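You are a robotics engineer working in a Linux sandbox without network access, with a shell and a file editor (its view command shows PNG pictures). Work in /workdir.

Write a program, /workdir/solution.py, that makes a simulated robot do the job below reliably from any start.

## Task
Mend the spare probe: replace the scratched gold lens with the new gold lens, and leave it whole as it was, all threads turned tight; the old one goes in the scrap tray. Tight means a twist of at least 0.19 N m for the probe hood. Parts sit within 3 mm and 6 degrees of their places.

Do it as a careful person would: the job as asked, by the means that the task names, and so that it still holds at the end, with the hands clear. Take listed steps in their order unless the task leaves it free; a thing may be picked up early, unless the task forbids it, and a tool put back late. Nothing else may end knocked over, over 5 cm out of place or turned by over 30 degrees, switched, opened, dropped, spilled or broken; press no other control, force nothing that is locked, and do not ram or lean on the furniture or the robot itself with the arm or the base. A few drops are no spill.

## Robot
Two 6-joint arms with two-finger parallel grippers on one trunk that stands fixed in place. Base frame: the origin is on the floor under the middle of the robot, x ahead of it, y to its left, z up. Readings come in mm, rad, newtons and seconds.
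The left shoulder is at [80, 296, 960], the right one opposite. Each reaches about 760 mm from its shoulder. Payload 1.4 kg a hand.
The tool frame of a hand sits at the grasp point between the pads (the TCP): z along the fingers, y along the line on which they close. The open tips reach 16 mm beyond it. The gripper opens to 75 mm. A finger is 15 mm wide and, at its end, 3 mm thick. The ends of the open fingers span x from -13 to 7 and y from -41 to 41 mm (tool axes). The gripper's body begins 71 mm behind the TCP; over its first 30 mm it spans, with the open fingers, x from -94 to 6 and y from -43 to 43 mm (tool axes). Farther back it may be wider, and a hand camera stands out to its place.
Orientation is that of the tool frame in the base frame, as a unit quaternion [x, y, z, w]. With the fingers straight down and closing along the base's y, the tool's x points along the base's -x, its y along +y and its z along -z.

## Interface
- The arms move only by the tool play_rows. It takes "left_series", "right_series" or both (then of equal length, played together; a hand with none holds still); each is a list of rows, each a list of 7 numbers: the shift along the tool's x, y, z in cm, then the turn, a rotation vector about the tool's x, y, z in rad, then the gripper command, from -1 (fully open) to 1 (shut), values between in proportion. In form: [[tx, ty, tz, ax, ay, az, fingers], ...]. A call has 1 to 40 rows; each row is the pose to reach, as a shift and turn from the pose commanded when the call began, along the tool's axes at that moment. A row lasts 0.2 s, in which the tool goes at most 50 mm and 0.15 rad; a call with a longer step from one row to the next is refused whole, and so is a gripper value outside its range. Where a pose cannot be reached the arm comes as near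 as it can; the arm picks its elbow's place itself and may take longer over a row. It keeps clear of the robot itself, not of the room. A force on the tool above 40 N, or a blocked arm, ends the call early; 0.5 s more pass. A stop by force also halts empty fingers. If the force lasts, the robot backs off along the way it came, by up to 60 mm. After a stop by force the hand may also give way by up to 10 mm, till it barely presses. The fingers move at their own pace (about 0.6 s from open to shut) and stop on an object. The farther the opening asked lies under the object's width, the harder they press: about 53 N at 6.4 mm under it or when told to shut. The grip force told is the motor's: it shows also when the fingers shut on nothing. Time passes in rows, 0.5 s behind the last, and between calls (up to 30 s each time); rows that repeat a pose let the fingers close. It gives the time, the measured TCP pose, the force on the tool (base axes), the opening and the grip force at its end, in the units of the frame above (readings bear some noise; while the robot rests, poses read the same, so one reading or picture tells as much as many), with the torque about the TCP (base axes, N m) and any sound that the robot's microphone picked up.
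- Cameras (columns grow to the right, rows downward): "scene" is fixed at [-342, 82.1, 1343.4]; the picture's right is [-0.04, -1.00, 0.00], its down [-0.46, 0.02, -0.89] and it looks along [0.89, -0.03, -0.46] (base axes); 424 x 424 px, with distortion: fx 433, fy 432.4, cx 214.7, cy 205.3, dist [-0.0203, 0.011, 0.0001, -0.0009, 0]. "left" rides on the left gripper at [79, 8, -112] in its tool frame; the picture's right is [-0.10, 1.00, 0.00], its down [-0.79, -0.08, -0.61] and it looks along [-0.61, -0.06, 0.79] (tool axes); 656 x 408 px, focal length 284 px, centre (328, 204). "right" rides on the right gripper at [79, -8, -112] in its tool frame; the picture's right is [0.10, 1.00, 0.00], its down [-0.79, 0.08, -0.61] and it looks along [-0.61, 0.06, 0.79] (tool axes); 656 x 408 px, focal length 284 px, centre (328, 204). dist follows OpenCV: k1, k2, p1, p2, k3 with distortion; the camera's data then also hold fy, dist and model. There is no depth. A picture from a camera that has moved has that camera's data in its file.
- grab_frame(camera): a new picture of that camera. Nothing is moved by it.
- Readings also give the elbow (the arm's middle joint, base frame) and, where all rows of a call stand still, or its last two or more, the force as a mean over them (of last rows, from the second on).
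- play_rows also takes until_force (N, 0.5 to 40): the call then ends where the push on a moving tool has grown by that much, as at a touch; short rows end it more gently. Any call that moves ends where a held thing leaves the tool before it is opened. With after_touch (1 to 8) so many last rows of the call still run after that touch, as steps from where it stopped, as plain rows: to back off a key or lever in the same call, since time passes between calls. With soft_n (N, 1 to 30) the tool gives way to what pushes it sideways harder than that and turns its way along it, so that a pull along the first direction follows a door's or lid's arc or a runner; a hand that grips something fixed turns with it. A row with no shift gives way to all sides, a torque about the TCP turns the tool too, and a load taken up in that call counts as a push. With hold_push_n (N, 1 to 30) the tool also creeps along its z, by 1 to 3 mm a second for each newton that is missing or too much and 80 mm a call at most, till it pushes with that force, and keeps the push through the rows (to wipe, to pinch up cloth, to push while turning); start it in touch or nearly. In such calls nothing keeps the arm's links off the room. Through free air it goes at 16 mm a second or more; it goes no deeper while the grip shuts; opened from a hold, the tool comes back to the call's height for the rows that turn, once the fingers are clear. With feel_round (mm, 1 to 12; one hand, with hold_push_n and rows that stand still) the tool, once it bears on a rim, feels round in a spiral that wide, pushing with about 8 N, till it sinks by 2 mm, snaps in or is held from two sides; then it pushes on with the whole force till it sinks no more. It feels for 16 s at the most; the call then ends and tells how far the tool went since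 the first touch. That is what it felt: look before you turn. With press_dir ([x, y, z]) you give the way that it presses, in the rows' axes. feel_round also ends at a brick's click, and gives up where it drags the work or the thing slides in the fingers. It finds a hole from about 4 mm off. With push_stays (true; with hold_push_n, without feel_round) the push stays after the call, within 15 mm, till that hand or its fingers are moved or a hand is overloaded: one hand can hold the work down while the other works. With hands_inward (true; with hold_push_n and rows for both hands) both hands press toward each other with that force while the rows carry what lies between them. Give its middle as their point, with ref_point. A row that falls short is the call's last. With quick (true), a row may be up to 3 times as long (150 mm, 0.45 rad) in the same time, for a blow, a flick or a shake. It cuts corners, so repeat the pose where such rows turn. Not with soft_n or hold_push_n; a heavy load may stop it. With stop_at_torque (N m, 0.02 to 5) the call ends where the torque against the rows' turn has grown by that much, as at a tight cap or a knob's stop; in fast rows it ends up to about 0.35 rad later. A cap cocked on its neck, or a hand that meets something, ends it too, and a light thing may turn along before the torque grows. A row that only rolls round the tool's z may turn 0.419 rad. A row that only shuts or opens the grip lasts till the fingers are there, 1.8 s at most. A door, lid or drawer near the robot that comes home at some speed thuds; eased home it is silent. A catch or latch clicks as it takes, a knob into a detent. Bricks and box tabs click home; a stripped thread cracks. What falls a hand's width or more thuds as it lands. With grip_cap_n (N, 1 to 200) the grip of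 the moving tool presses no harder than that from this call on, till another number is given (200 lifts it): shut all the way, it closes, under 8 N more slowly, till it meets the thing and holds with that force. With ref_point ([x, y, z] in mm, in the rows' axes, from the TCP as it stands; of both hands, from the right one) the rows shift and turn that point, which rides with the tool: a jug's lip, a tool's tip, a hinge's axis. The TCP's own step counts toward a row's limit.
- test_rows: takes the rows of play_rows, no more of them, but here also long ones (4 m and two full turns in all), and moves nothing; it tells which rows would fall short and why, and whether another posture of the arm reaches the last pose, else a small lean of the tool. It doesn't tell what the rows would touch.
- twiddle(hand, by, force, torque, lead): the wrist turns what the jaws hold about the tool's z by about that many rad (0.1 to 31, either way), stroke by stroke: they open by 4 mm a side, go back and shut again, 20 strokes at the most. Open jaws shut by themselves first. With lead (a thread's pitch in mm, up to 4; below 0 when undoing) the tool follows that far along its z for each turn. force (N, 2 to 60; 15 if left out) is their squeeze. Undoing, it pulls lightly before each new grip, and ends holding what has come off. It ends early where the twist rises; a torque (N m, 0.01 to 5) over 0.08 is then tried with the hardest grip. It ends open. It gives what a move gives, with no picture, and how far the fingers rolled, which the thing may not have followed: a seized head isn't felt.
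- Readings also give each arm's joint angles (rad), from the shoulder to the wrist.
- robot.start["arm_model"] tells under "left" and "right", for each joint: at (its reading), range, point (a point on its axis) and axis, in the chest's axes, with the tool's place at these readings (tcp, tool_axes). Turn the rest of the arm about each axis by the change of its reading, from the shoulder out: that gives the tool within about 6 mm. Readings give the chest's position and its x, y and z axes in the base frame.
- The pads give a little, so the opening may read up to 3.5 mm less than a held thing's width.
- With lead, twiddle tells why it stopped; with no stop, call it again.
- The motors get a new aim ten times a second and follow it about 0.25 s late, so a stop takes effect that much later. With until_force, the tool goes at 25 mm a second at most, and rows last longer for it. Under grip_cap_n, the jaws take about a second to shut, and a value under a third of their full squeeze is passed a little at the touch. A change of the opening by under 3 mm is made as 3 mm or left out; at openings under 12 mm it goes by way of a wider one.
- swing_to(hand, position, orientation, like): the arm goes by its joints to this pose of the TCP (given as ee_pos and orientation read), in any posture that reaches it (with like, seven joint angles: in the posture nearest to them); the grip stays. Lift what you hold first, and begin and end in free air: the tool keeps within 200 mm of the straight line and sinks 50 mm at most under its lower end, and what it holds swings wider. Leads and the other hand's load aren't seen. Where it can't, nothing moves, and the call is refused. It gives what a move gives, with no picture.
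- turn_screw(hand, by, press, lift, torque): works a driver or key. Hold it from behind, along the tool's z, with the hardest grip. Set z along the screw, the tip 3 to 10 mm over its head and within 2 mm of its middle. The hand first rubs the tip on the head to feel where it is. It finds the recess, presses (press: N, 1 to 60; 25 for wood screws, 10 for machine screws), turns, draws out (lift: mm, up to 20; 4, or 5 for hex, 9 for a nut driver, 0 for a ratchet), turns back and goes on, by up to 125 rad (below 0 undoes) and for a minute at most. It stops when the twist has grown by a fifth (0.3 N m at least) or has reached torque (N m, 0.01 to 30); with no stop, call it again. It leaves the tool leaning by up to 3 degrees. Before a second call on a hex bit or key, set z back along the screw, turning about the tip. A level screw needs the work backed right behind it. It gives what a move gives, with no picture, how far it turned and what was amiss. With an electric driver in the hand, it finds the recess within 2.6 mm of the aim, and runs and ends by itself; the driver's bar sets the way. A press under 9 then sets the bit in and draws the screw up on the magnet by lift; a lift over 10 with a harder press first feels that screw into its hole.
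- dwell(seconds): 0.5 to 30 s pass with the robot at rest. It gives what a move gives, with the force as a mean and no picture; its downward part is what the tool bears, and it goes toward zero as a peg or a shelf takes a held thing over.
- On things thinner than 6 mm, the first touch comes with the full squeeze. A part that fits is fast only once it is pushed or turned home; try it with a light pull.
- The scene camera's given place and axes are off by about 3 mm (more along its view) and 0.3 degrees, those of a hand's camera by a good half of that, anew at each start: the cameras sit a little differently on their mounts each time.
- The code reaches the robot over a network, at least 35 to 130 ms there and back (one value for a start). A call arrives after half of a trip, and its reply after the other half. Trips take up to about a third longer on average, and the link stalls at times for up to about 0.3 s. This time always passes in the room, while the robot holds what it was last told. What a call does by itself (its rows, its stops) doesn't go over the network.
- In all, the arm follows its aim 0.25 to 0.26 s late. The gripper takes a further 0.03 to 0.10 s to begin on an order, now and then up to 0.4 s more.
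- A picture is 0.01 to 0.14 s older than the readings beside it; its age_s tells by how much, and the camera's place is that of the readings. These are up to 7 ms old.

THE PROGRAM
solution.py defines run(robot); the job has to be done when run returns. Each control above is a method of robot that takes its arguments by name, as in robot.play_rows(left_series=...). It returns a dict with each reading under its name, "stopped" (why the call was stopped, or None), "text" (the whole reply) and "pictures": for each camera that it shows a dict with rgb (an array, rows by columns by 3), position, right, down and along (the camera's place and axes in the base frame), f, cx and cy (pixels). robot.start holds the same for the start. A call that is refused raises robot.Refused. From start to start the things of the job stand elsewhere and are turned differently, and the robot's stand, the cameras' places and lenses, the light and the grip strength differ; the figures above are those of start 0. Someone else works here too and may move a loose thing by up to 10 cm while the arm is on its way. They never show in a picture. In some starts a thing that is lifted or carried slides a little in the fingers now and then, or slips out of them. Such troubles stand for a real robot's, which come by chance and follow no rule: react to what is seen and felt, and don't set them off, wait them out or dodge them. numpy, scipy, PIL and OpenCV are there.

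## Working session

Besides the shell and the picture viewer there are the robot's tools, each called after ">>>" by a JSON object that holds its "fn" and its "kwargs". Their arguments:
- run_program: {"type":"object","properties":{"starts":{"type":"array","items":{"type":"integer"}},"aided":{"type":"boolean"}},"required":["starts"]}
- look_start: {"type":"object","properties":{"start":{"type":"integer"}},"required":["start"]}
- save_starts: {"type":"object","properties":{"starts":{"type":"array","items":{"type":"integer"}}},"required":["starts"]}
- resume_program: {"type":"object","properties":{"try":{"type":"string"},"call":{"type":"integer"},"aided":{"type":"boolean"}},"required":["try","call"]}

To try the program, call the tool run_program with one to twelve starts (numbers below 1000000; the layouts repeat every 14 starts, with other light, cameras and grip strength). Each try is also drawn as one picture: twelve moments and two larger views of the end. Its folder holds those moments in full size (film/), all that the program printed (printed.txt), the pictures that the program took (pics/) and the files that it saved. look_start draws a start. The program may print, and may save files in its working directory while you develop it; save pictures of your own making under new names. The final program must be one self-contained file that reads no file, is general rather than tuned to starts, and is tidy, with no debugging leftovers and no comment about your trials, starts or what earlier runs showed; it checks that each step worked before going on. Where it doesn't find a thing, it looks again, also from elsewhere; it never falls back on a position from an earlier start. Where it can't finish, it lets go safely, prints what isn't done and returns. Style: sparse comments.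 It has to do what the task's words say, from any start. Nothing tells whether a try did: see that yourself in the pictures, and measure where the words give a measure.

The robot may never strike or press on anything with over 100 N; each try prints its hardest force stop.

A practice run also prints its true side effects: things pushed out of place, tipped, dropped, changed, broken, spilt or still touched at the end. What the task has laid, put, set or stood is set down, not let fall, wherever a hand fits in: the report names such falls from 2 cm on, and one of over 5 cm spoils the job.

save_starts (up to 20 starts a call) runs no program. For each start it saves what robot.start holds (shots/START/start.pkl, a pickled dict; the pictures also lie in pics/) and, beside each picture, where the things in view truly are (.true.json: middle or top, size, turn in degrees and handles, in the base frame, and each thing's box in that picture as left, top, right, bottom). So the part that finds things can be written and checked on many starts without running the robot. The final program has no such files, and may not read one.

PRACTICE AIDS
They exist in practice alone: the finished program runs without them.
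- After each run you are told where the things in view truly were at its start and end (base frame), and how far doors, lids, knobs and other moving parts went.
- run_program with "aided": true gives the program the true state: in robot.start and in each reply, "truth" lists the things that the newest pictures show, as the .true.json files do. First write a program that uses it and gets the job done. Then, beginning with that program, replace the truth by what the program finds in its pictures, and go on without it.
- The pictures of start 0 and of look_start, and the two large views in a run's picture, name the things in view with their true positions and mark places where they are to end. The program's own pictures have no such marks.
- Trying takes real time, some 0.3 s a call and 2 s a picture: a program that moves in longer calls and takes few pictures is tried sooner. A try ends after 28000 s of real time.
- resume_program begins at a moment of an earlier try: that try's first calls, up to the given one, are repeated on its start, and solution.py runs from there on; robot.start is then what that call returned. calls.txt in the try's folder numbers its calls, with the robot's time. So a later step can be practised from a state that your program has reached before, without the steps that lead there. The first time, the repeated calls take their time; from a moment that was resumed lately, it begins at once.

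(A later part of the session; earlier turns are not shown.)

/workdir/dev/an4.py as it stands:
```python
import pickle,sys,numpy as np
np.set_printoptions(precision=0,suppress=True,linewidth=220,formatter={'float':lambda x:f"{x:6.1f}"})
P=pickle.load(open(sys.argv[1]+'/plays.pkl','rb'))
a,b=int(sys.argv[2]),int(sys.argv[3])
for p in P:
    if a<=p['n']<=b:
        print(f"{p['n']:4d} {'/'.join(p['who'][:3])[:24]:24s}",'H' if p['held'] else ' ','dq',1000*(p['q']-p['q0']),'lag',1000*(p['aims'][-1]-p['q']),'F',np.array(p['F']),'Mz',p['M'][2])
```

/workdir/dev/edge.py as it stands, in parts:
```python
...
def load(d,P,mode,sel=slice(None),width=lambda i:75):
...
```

View /workdir/view/m.png

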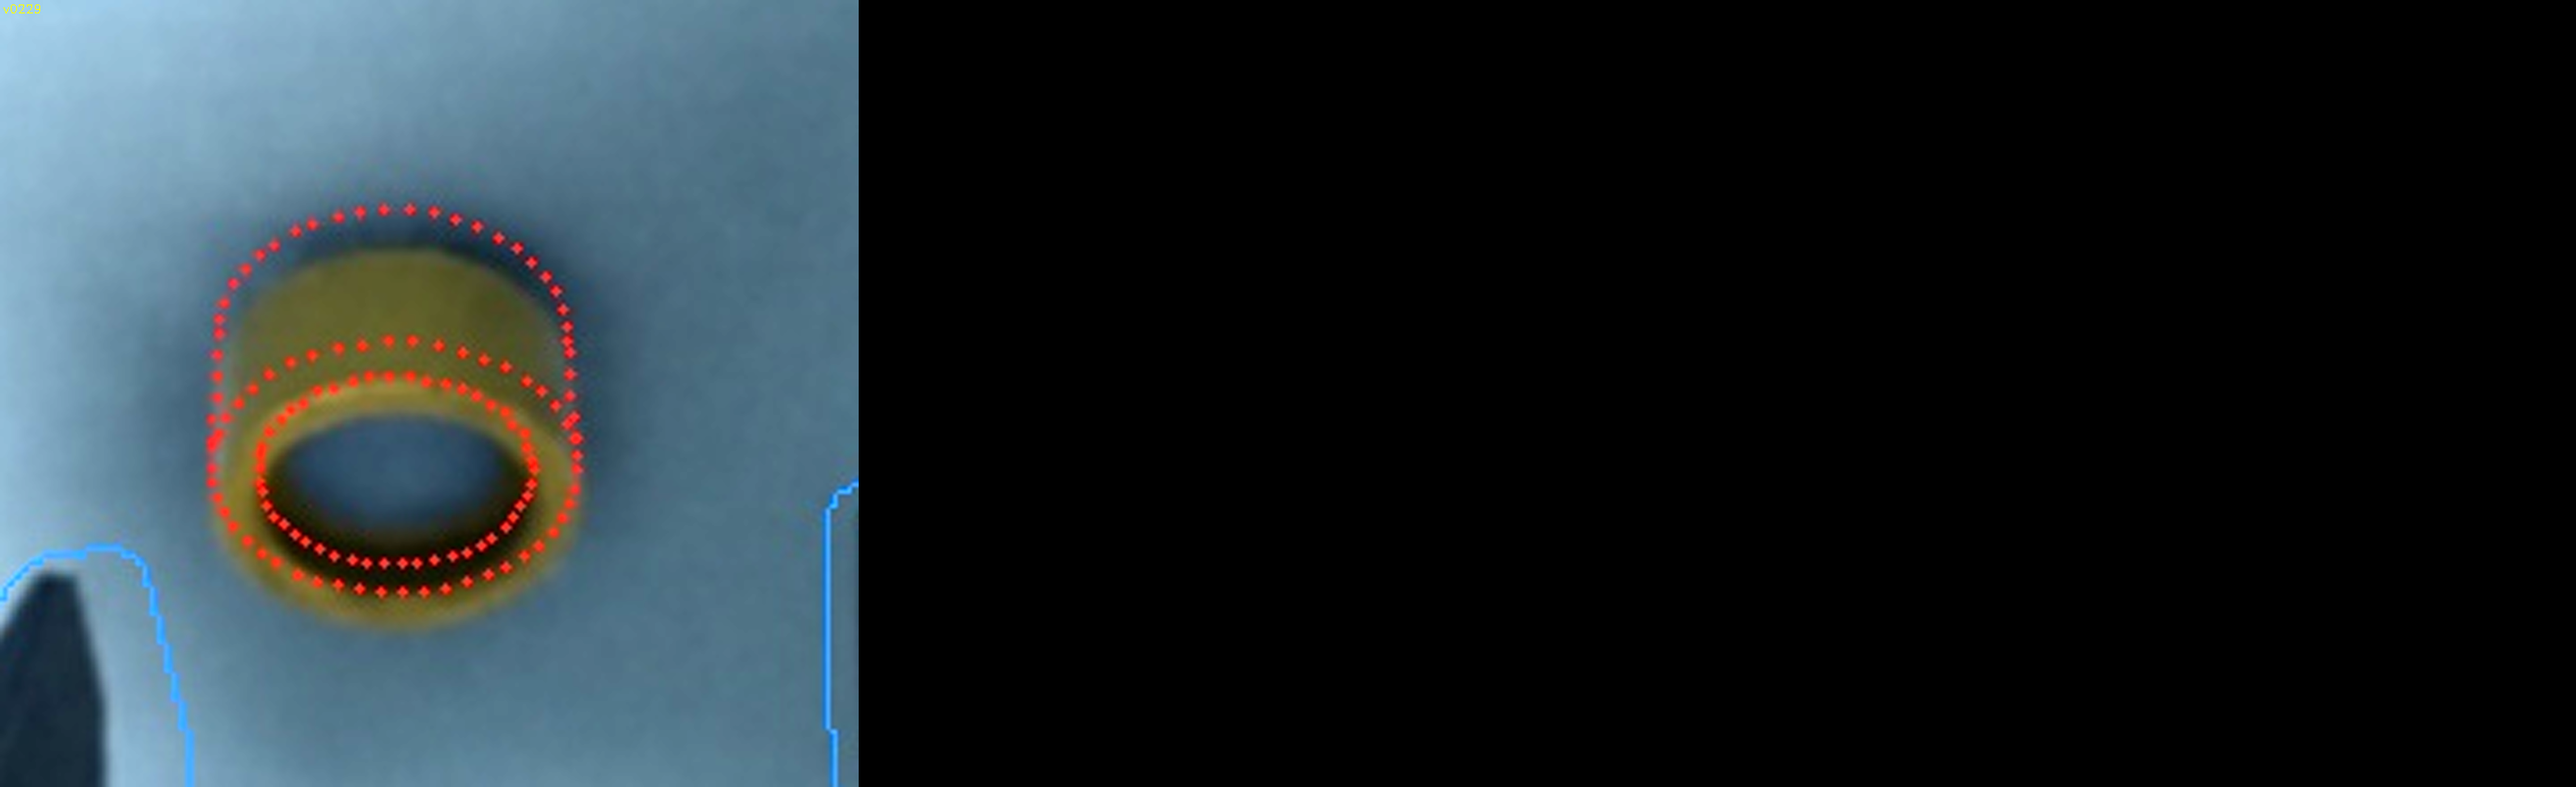

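```bash
cd /workdir; python3 dev/an4.py runs/015_start5 249 300; python3 - <<'E'
import pickle,numpy as np
np.set_printoptions(precision=0,suppress=True,linewidth=220)
P=pickle.load(open('/workdir/runs/015_start5/plays.pkl','rb'))
for p in P:
    if 249<=p['n']<=300 and p['n']%4==0: print(p['n'],p['lead'][0]*1000,p['lead'][1]*1000)
E
```

```text
 249 follow/move/travel       H dq [  -0.7  -71.2 -127.7  200.9    0.2   -2.1] lag [   0.5  -33.1  -27.0   24.2   -4.8    3.4] F [   0.1    0.0   -3.1] Mz 0.01
 250 follow/move/travel       H dq [-348.5 -100.6  175.4  -35.8   11.8    4.1] lag [  -2.3   16.4  -13.3    6.5    1.8  -10.6] F [  -3.2    0.9   -0.3] Mz 0.0
 252 creep/glide/line_up      H dq [   4.9  -23.5   65.7  -60.0   -3.9   -6.0] lag [   7.4  -38.1   16.6  -24.0   -0.6   -9.2] F [   5.2   -2.3   -0.7] Mz 0.05
 253 creep/glide/line_up      H dq [  -3.3    1.0   22.7  -32.9    3.7    0.1] lag [   3.0   -5.8    5.0  -18.4    8.4    1.2] F [   1.4   -0.8    0.1] Mz -0.02
 254 creep/settle/line_up     H dq [   3.4    0.3   -1.2   -9.4   -3.8   -0.1] lag [   7.4   -5.0   -6.9  -19.3   -1.9  -10.7] F [   0.2    0.3   -0.6] Mz 0.07
 255 creep/settle/line_up     H dq [  -2.5    0.3   -0.2   -1.4    3.4    0.1] lag [   2.2   -5.1   -7.9  -19.5    6.7   -0.1] F [  -0.1   -0.8   -0.3] Mz 0.0
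 256 creep/settle/line_up     H dq [  -0.0   -0.5    0.3    0.5   -4.3   -1.2] lag [  -0.3   -4.2   -8.4   -0.1  -22.1  -12.1] F [   0.8   -0.7   -0.7] Mz 0.03
 257 creep/settle/line_up     H dq [  -1.8    0.1   -0.4   -0.4  -13.1    1.0] lag [   1.5   -4.9   -7.8  -20.0  -12.1   -1.2] F [   1.1    0.0    0.4] Mz 0.04
 258 creep/settle/line_up     H dq [   4.5   -0.8    1.3   -1.2    5.8   -0.9] lag [   7.7   -3.9   -9.5    0.9   17.1    0.8] F [   0.6   -0.7   -0.4] Mz -0.01
 259 creep/settle/line_up     H dq [  -0.7    0.8   -1.7    0.9    7.2   -0.1] lag [   0.5   -5.5   -6.5   -1.2   18.2   -0.1] F [  -0.1    1.0   -0.9] Mz -0.02
 261 creep/settle/line_up     H dq [  -2.0  -47.2   73.2  -83.6   -6.0    1.0] lag [   1.8  -35.1   15.8  -23.4  -11.4   -1.2] F [   3.7   -1.3   -1.2] Mz 0.02
 262 creep/settle/line_up     H dq [   2.7   -4.7   28.5  -24.1    8.8    0.1] lag [   9.7  -36.7   13.4  -21.1   17.4   -0.2] F [   5.2   -1.2   -0.7] Mz -0.04
 263 creep/settle/line_up     H dq [   0.2    2.2   -3.7    4.1   -3.1   -1.0] lag [   0.7   -6.3   -0.3   -4.6  -14.7  -13.3] F [  -0.4    0.8   -0.3] Mz 0.02
 264 creep/settle/line_up     H dq [   0.5   -0.2   -0.1    0.0   -0.2    0.1] lag [   0.3   -3.9   -3.9   -0.5  -18.0  -15.6] F [   0.0   -0.7   -0.1] Mz 0.03
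 265 creep/settle/line_up     H dq [  -0.9   -0.0   -0.0   -0.0   -6.7   -7.1] lag [   1.8   -4.0   -4.0   -0.4  -14.4  -10.5] F [   0.6   -0.6    0.0] Mz 0.02
 267 creep/settle/line_up     H dq [   8.4   37.5  -64.0   72.7    8.2    6.9] lag [   6.7   27.1  -28.0   22.8   19.6   11.8] F [  -2.7    1.9   -0.3] Mz -0.06
 268 creep/settle/line_up     H dq [  -2.2    4.4  -23.2   21.2    6.1    3.0] lag [   1.6   31.5  -28.7   21.8   21.0   11.0] F [  -4.0    2.2    0.1] Mz -0.02
 269 creep/settle/line_up     H dq [   1.3    9.0    0.3   -2.7   -4.5   -1.9] lag [  -1.9   25.0   -7.9  -20.8  -12.1   -9.7] F [  -1.4    1.3    0.6] Mz 0.04
 270 creep/settle/line_up     H dq [  -3.0   -5.8    2.8   -6.7    4.4    1.9] lag [   2.4  -35.8  -10.4    7.2   20.7   10.0] F [   0.8   -1.0   -1.7] Mz -0.05
 271 creep/settle/line_up     H dq [   0.6   -4.6    1.2    6.4   -6.2   -1.9] lag [  -1.2  -32.6   -8.8   18.1  -11.8   -9.5] F [   2.5   -1.2   -1.6] Mz 0.04
 272 creep/settle/line_up     H dq [  -1.9    3.2   -3.1   -4.6    2.0    0.0] lag [   1.3   23.7   -4.5  -19.6    2.5  -10.5] F [   0.0    0.9    0.6] Mz 0.01
 273 creep/settle/line_up     H dq [  -0.1   -0.7    0.8    2.0   -2.0   -0.0] lag [  -0.5   -3.7   -8.4   19.1  -15.1   -0.7] F [  -0.1    0.1   -0.8] Mz 0.04
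 274 creep/settle/line_up     H dq [   0.8    0.1   -0.7    1.3   -0.3    0.1] lag [  -1.4   -4.5   -7.0   18.8  -18.7   -0.8] F [   0.6   -0.4   -0.3] Mz 0.0
 276 creep/settle/line_up     H dq [  -0.6  -39.3   84.5  -79.8    6.2    1.9] lag [  -0.1  -34.4    8.2  -19.3   18.8    9.8] F [   3.9   -1.2   -0.7] Mz -0.04
 277 creep/settle/line_up     H dq [  -0.8   -4.8   -1.5   -7.2   -6.1    0.0] lag [   0.2  -32.8   -8.7  -17.4  -15.5   -0.9] F [   1.5   -1.1   -2.2] Mz 0.02
 278 creep/settle/line_up     H dq [   0.4    0.3    0.2    2.0    5.8   -2.0] lag [  -1.0   -4.8  -10.4   19.3   14.2    1.1] F [   1.3   -0.9   -1.4] Mz 0.0
 279 creep/settle/line_up     H dq [  -0.0    0.2   -0.7    0.3   -5.6    1.9] lag [  -0.6   -4.8   -9.6   19.6  -12.5    9.6] F [   0.7   -0.8   -0.8] Mz 0.0
 280 creep/settle/line_up     H dq [   0.2    0.1   -0.3    4.7    3.9   -2.0] lag [  -0.8   -4.7  -10.0   16.9   12.1    1.0] F [  -0.3   -0.9   -0.8] Mz -0.01
 281 creep/settle/line_up     H dq [  -0.3   -0.3   -0.1   -1.0   -0.3    2.1] lag [  -0.3   -4.3  -10.1  -18.9    0.1   11.9] F [  -0.4   -0.4   -0.1] Mz -0.02
 282 creep/settle/line_up     H dq [   0.7    1.4   -1.7   -4.4   -3.9   -0.0] lag [  -1.3   23.7   -8.5  -16.8  -10.0    0.2] F [  -1.4    0.4    0.9] Mz 0.01
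 283 creep/settle/line_up     H dq [  -1.4   -1.6    2.7   -1.5    4.2   -2.0] lag [   0.8   -3.0  -13.0   21.6   11.1    2.2] F [   1.0   -0.4   -1.6] Mz 0.01
 284 creep/glide/seat         H dq [   1.1   -0.0    9.9   -7.1   -2.0    2.0] lag [  -1.7   -4.5    5.3  -16.8  -11.2   11.1] F [   1.9    0.0   -0.3] Mz -0.02
 285 creep/glide/seat         H dq [  -1.3    1.3   -2.3   -1.8    0.1   -2.0] lag [   0.6   26.3   -9.4  -19.6   -0.1  -11.6] F [  -1.6    0.2    0.0] Mz 0.05
 286 creep/glide/seat         H dq [   0.0    8.5   -2.8    0.3   -2.0    2.0] lag [  -0.6   21.3   -8.9  -21.0  -11.2   10.3] F [  -3.7    1.5    0.3] Mz -0.01
 287 creep/glide/seat         H dq [   0.9   -5.3    8.4  -19.3    2.1   -0.0] lag [  -1.5  -34.2   16.5  -25.4   -2.1   11.1] F [   3.9   -1.5    0.3] Mz -0.03
 288 creep/glide/seat         H dq [   1.0    2.7   -3.5    5.6    1.6   -1.9] lag [  -1.7   21.4   -2.5   24.2   -1.6    2.1] F [  -1.6    1.4    0.9] Mz 0.02
 289 creep/glide/seat         H dq [  -1.7    0.1   -0.2    0.8   -1.8   -0.1] lag [   1.0   24.3   -5.9   28.7    1.7  -12.2] F [  -2.7    0.2    1.1] Mz 0.05
 290 creep/glide/seat         H dq [  -0.2    0.6   -0.2    0.5   -1.9    2.0] lag [  -0.4   27.6   -5.8   34.1  -10.6   11.4] F [  -1.6    1.1    2.2] Mz 0.01
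 291 creep/seat/insert        H dq [  -0.6   -0.4   -1.9   12.4    2.2   -2.1] lag [   0.0   -5.4   -9.8   14.3   -2.3  -12.4] F [  -2.9    0.5   -0.6] Mz 0.01
 292 creep/seat/insert        H dq [   0.8   -0.8    0.9   -3.8   -2.3    2.1] lag [  -1.5   -5.0  -12.6  -21.9  -11.3    9.0] F [  -0.2   -0.8   -0.3] Mz -0.02
 293 creep/seat/insert        H dq [  -0.5    0.3   -1.7    4.2   -0.8   -2.0] lag [  -0.1   -6.1  -10.0   12.1  -13.9    0.3] F [  -1.8    0.0   -0.6] Mz 0.05
 294 creep/seat/insert        H dq [   0.5   -0.8    0.7   -0.8   -0.2    2.0] lag [  -1.1   -5.0  -12.4   -4.1  -18.7    8.4] F [  -1.9   -0.6   -0.8] Mz -0.01
 295 creep/seat/insert        H dq [  -1.1   -0.1    0.8   -1.2    3.4   -3.1] lag [   0.5   -5.6  -12.5   -3.7   13.4  -10.2] F [   0.6   -0.4   -0.9] Mz 0.03
 296 creep/seat/insert        H dq [  -0.0    0.0   -0.0   -0.0   -2.0   -0.0] lag [  -0.6   -5.8  -11.7   -4.9   -1.1  -10.6] F [  -0.2   -0.1   -1.2] Mz 0.02
 297 creep/seat/insert        H dq [   0.6    0.6   -1.5   -4.9  -10.2    1.1] lag [  -1.2   -6.3  -10.1  -21.3  -15.0    9.1] F [   0.4   -0.8    0.2] Mz -0.03
 298 creep/seat/insert        H dq [   0.5   -1.1    1.5   -0.4    4.8    2.0] lag [  -1.1   -4.6  -13.2   13.5   12.5    8.2] F [   0.6    0.0   -0.7] Mz -0.06
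 299 creep/seat/insert        H dq [   0.6   -5.8   10.4  -10.7   -0.2   -1.9] lag [  -1.2  -37.7   15.0  -23.4   15.4    0.2] F [   4.0   -0.9   -0.4] Mz -0.01
 300 creep/seat/insert        H dq [   0.6    2.3   -3.2   10.6    4.1    2.0] lag [  -1.3  -10.5   -3.6   12.0   16.5    7.8] F [  -0.4   -0.3   -0.7] Mz -0.07
252 [ -8. -33. -21. -17. -20.  -9.] [ 8. 29. 21. 20. 11. 12.]
256 [ -8. -38. -21. -20. -20. -12.] [ 7. 29.  5. 20.  7. 12.]
264 [ -8. -37. -21. -21. -15. -14.] [10. 29. 13. 20. 17. 12.]
268 [ -8. -37. -28. -21. -14. -11.] [ 7. 27. 13. 23. 20. 12.]
272 [ -8. -33. -29. -21. -12. -10.] [ 7. 25. 13. 18. 21. 10.]
276 [ -8. -33. -29. -20. -20. -11.] [ 7. 24. 13. 19. 21. 10.]
280 [ -8. -33. -29. -17. -12. -11.] [ 7. 24.  8. 21. 14. 10.]
284 [ -8. -33. -29. -17. -10. -11.] [ 7. 24.  8. 23. 11. 12.]
288 [ -8. -34. -29. -25. -11. -12.] [ 7. 21. 17. 23. 11. 12.]
292 [ -8. -33. -29. -22. -11. -12.] [ 7. 21.  5. 14. 11. 10.]
296 [ -8. -33. -29. -22. -20. -10.] [ 7. 21.  5. 12. 13.  8.]
300 [ -8. -38. -29. -23. -15. -12.] [ 7. 21. 15. 14. 16.  8.]
```

```bash
cd /workdir; grep -c STOP runs/01[45]_*/printed.txt | tr '\n' ' '; echo; for r in runs/014_* runs/015_*; do echo -n "$r: "; grep -o "hold \[[^]]*\]\|>> take" $r/printed.txt | sed 's/hold //; s/>> take/|/; s/  */ /g' | tr -d '\n' | cut -c1-700; echo; done 2>/dev/null | sed 's/\[ /[/g' | head -8; grep -n -B3 -A6 "STOP" runs/015_start9/printed.txt | cut -c1-250 | head -30; grep -n "T gold lens\|>> " runs/015_start10/printed.txt | cut -c1-120
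```

```text
runs/014_start0/printed.txt:0 runs/014_start1/printed.txt:0 runs/014_start13/printed.txt:0 runs/014_start2/printed.txt:0 runs/015_start10/printed.txt:0 runs/015_start11/printed.txt:0 runs/015_start12/printed.txt:0 runs/015_start13/printed.txt:0 runs/015_start2/printed.txt:0 runs/015_start3/printed.txt:0 runs/015_start4/printed.txt:0 runs/015_start5/printed.txt:0 runs/015_start6/printed.txt:0 runs/015_start7/printed.txt:0 runs/015_start8/printed.txt:0 runs/015_start9/printed.txt:2 
runs/014_start0: |[-11. 0.7 -21.4][-11. 0.7 -21.4]|[-7.5 0.2 -7.3][-7.4 0.2 -7.4]|[-2.4 0.2 6.6][-1.5 0.3 10.8]|[-2.1 0.2 4.4][-2.3 0.2 4.6][-1.8 0.2 3.9][-2. 0.2 4.3]|[-8.9 0.3 -7.4][-8.8 0.3 -7.4][-8.5 0.3 -7.7][-8.5 0.3 -7.7][-8.6 0.3 -7.7][-8.7 0.3 -7.6]|[-9.7 0.6 -20.4][-9.5 0.5 -20. ][-9.4 0.5 -19.9][-9.5 0.5 -19.9][-9.5 0.5 -19.9][-9.4 0.5 -20. ]

runs/014_start1: |[-11. -0.2 -19.5][-11. -0.3 -19.4]|[-6.9 -0.4 -9. ][-7.1 -0.4 -8.8]|[-2.4 -0.1 6.1][-2.2 -0.1 5.9]|[-3.7 -0.1 5.4][-3.4 -0. 4.9][-3.4 -0.1 5.2][-3.4 -0.1 5.2][-3.3 -0.1 5.1]|[-6.5 0. -9.1][-6.3 0. -9.4][-6.3 0.1 -9.6][-6.3 0.1 -9.6][-6. 0.1 -9.8][-6.4 -0. -9.4]|[-9.9 -0. -20.6][-9.8 -0. -20.5][-9.8 -0. -20.4][-9.8 -0.1 -20.4][-9.8 -0. -20.4][-9.8 -0. -20.4][-9.7 -0.1 -20.4]

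runs/014_start13: |[-10.9 -0.1 -22.2][-11.1 -0.1 -21.9]|[-6.6 0. -7.9][-6.5 -0. -7.9]|

runs/014_start2: 
runs/015_start10: |[-9.8 0.2 -20.2][-9.8 0.2 -20.1]|[-5.6 0.2 -6.5][-5.9 0.1 -6.1]|[-2.8 0. 8.3][-2.8 -0. 8.3]|
32-        T blue lens: [442.0, 160.0, 834.0] z[824.0, 845.0] tilt 0 yaw -45.0 
33-        T scratched gold lens: [442.0, 159.0, 819.0] z[809.0, 830.0] tilt 0 yaw -45.0
34-[ 130  284.2] >> set_down [420.  292.  804.8]
35:[ 133  292.8] STOP play_rows stopped in row 14 (left hand): the held thing left the tool; the commanded pose is now the measured one | t: 292.8 left_ee_pos: [405.6, 291.3, 814.0] left_orientation: [-0.002, 0.993, 0.005, 0.117] left_ft_force: [1.7,
36-[ 134  292.8] look 15 ['0.32'] probe [453.2 158. ] off [ -0.2  -6.1   1.5 -45.5  -9.5 -28.5] held [-32.4 132.9  99.4] lean [-0.5 -0.1] hold [-10.    0.4 -21.1] 
37-        T probe hood: [387.0, 292.0, 772.0] z[740.0, 805.0] tilt 0 yaw 138.0
38:[ 135  293.7] STOP play_rows stopped in row 1 (left hand): the held thing left the tool; the commanded pose is now the measured one | t: 293.7 left_ee_pos: [406.8, 291.6, 814.0] left_orientation: [-0.003, 0.993, 0.006, 0.118] left_ft_force: [0.6, 
39-[ 156  326.5] >> release
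40-[ 160  331.2] look 16 [] probe [453.2 158. ] off [ -0.2  -6.1   1.5 -45.5  -9.8 -28.5] 
41-        T probe hood: [367.0, 292.0, 772.0] z[740.0, 805.0] tilt 0 yaw 134.0
42-[ 160  331.2] refit hood False 0.22 [420.4 292.4 793.6] [420.4 292.4 793.6]
43-Not done: the hood does not stand where it was put
44-[ 160  331.2] end cpu 3.75
4:        T gold lens: [383.0, 70.0, 750.0] z[740.0, 761.0] tilt 0 yaw -92.0
11:[  16   25.5] >> survey [<<run_path>.View object at 0x7fda84282510>, <<run_path>.View object at 0x7fda84359310>, <<ru
17:[  16   25.5] >> unscrew
24:[ 102  250.2] >> take hood 0.28 3
33:[ 134  295.9] >> set_down [396.  244.  804.8]
36:[ 147  318.2] >> release
42:[ 151  322.8] >> take stop ring and blue lens 0.28 1
49:[ 183  370.5] >> set_down [420. -32. 776.]
53:[ 195  390.9] >> release
59:[ 199  395.3] >> take scratched lens 0.35 0
65:[ 221  426.9] >> set_down [551.6  60.  764. ]
69:[ 236  451.4] >> release
74:[ 240  455.4] >> take new lens 0.28
76:        T gold lens: [436.0, 28.0, 750.0] z[740.0, 761.0] tilt 0 yaw -91.0
```

```bash
cd /workdir; python3 dev/an4.py runs/015_start5 222 240 | cut -c1-150; python3 - <<'E'
import pickle,numpy as np
np.set_printoptions(precision=0,suppress=True,linewidth=220)
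P=pickle.load(open('/workdir/runs/015_start5/plays.pkl','rb'))
for p in P:
    if 219<=p['n']<=236 and p['n']%3==1: print(p['n'],p['lead'][0]*1000,p['lead'][1]*1000)
import glob
# spread of learned leads in all runs
for r in sorted(glob.glob('/workdir/runs/015_*')):
    P=pickle.load(open(r+'/plays.pkl','rb'))
    L=np.array([p['lead'] for p in P])*1000
    print(r[-8:],'lo med',np.median(L[:,0],0),'min',L[:,0].min(0),'| hi med',np.median(L[:,1],0),'max',L[:,1].max(0))
E
sed -n 1,3p runs/015_start5/calls.txt | cut -c1-300; ls runs/015_start5/film
```

```text
 222 creep/glide/set_down     H dq [  -0.9    1.3    1.6   -0.8   -1.7   -1.2] lag [   0.7   37.0   -6.3  -16.3  -19.5    2.8] F [  -0.8    0.5    0.6
 223 creep/glide/set_down     H dq [   1.2    6.9   -0.2   -9.2   -1.3    0.1] lag [  -1.4   35.3   -4.5  -17.4  -21.1    1.5] F [  -1.4    1.1    1.5
 224 creep/glide/set_down     H dq [  -0.7   -4.3   12.0  -16.3    5.2    1.0] lag [   0.5   44.6  -16.7   -6.7   11.1   12.1] F [   0.2    0.7    1.5
 225 creep/glide/set_down     H dq [  -0.1    9.0    3.9   -0.1   -5.0   -1.0] lag [  -0.1   40.6   -8.6    6.9  -20.8    3.1] F [  -1.2    0.4    2.7
 226 creep/glide/set_down     H dq [   0.7    3.7   -6.3    2.4   -0.2    1.0] lag [  -1.0   42.3    1.7  -20.0  -21.6    1.1] F [  -3.5    1.5    4.0
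 227 creep/glide/set_down     H dq [  -0.7   -0.6    4.3  -16.5    3.2   -1.0] lag [   0.5   48.2   -9.0  -13.6    9.2    3.2] F [  -2.4    1.2    4.0
 228 creep/glide/set_down     H dq [  -0.1   -2.4    6.0   -2.1   -2.9   -0.1] lag [  -0.1   55.6  -10.6   23.9  -23.0    2.2] F [  -0.4    0.2    5.7
 229 relax/release/g          H dq [   0.5   -0.5   -1.7   -0.5    0.8    0.1] lag [  -0.7    5.9   -3.0    7.3   -5.7    2.1] F [   2.2   -0.7    2.0
 230 jaws/release/g           H dq [   0.1   -3.1   11.2   -4.3    0.0    1.0] lag [  -0.8    8.9  -14.3   11.6   -5.7    1.0] F [   2.5   -2.3   -1.0
 231 follow/move/release        dq [  -0.3  -32.4  -39.8   71.9    0.1   -1.0] lag [   0.1  -27.4  -40.7   29.0   -4.9    3.2] F [   0.7    0.2   -1.8
 233 jaws/take/g                dq [  -0.1   -0.6   -0.2    0.1    0.0   -0.0] lag [   0.2  -26.8  -40.6   28.8   -4.9    3.2] F [   0.8   -0.1   -1.0
 234 follow/move/travel         dq [  -0.2    0.2   -9.3    6.5    0.0    0.0] lag [  -0.0  -33.8  -31.7   28.4   -4.9    2.1] F [   1.7   -0.2   -1.2
 235 follow/move/travel         dq [ 271.0 -287.4  532.1  -85.9 -239.3 -506.0] lag [   3.2  -31.0    2.4   25.6  -20.6  -14.8] F [   3.2   -2.8   -1.0
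 236 follow/move/travel         dq [  -4.5   16.0  -25.4    7.6    0.5   -0.1] lag [  -7.9   30.8  -15.6  -23.6   -4.9   -5.5] F [  -3.1    2.7    1.1
 238 creep/settle/take          dq [   1.6   15.5  -27.3    2.4   -8.6   -3.8] lag [  -1.8   32.5  -21.4    4.4  -19.8   -7.9] F [  -3.8    4.2   -0.2
 239 follow/move/take           dq [   2.4   30.7   27.2  -38.2    5.2    1.9] lag [   4.0   27.9   18.0  -22.0   15.1    2.2] F [  -0.8   -0.5    1.3
220 [ -8. -30. -30. -20. -17.  -9.] [ 8. 26. 21. 20. 15. 11.]
223 [ -8. -30. -30. -17. -20.  -9.] [ 8. 37. 21. 20. 15. 12.]
226 [ -8. -30. -30.  -7. -21.  -9.] [ 8. 41. 21. 20. 11. 13.]
229 [ -8. -30. -30.  -7. -21.  -9.] [ 8. 41. 21. 20. 11. 13.]
235 [ -8. -30. -30.  -7. -21.  -9.] [ 8. 41. 21. 20. 11. 13.]
_start10 lo med [ -7. -37. -18. -18. -16. -13.] min [ -8. -46. -30. -48. -19. -18.] | hi med [ 8. 25. 15. 13. 11.  9.] max [ 8. 38. 29. 22. 19. 15.]
_start11 lo med [ -8. -34. -26. -20. -14.  -9.] min [ -8. -43. -30. -33. -27. -16.] | hi med [10. 24. 12. 15. 16. 11.] max [13. 35. 29. 27. 21. 20.]
_start12 lo med [ -8. -31. -25. -15. -17. -13.] min [ -9. -39. -33. -29. -23. -22.] | hi med [ 8. 23. 15. 18. 18. 10.] max [ 8. 39. 18. 27. 23. 17.]
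_start13 lo med [ -6. -39. -21. -20. -15. -12.] min [ -8. -53. -36. -36. -25. -16.] | hi med [ 8. 25. 19. 11. 16. 11.] max [ 8. 41. 28. 23. 21. 16.]
5_start2 lo med [ -8. -36. -29. -19. -13. -12.] min [ -9. -52. -37. -46. -22. -18.] | hi med [ 8. 23. 18. 19. 14. 12.] max [10. 38. 35. 32. 21. 20.]
5_start3 lo med [ -8. -26. -37. -23. -15. -11.] min [-10. -39. -37. -40. -21. -18.] | hi med [ 8. 25. 13. 21. 17. 10.] max [ 8. 38. 20. 31. 29. 19.]
5_start4 lo med [ -8. -36. -24. -15. -14.  -9.] min [ -8. -48. -34. -31. -19. -15.] | hi med [ 8. 26. 15. 19. 12. 12.] max [ 8. 36. 19. 25. 21. 18.]
5_start5 lo med [ -8. -33. -22. -17. -16. -10.] min [ -9. -48. -37. -40. -24. -17.] | hi med [ 8. 27. 18. 19. 17. 12.] max [11. 49. 32. 30. 25. 17.]
5_start6 lo med [ -8. -40. -27. -18. -17. -10.] min [ -9. -50. -30. -42. -24. -17.] | hi med [ 9. 23. 14. 19. 19. 13.] max [11. 33. 28. 29. 26. 17.]
5_start7 lo med [ -8. -34. -19. -20. -15. -13.] min [ -8. -42. -36. -41. -24. -19.] | hi med [ 6. 23. 16. 18. 13. 14.] max [ 8. 39. 29. 34. 20. 20.]
5_start8 lo med [ -8. -32. -19. -22. -16. -12.] min [ -9. -40. -28. -47. -22. -19.] | hi med [10. 26. 19. 16. 17. 12.] max [10. 39. 28. 25. 22. 15.]
5_start9 lo med [ -8. -30. -18. -13. -18. -10.] min [ -9. -46. -32. -27. -19. -15.] | hi med [ 8. 22. 19. 14. 18. 15.] max [ 8. 35. 24. 33. 24. 18.]
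1 3.0 s play_rows
2 4.2 s play_rows
3 5.7 s play_rows
00_0s.png
01_36s.png
02_71s.png
03_124s.png
04_185s.png
05_259s.png
06_323s.png
07_443s.png
08_609s.png
09_792s.png
10_880s.png
11_1025s.png
```

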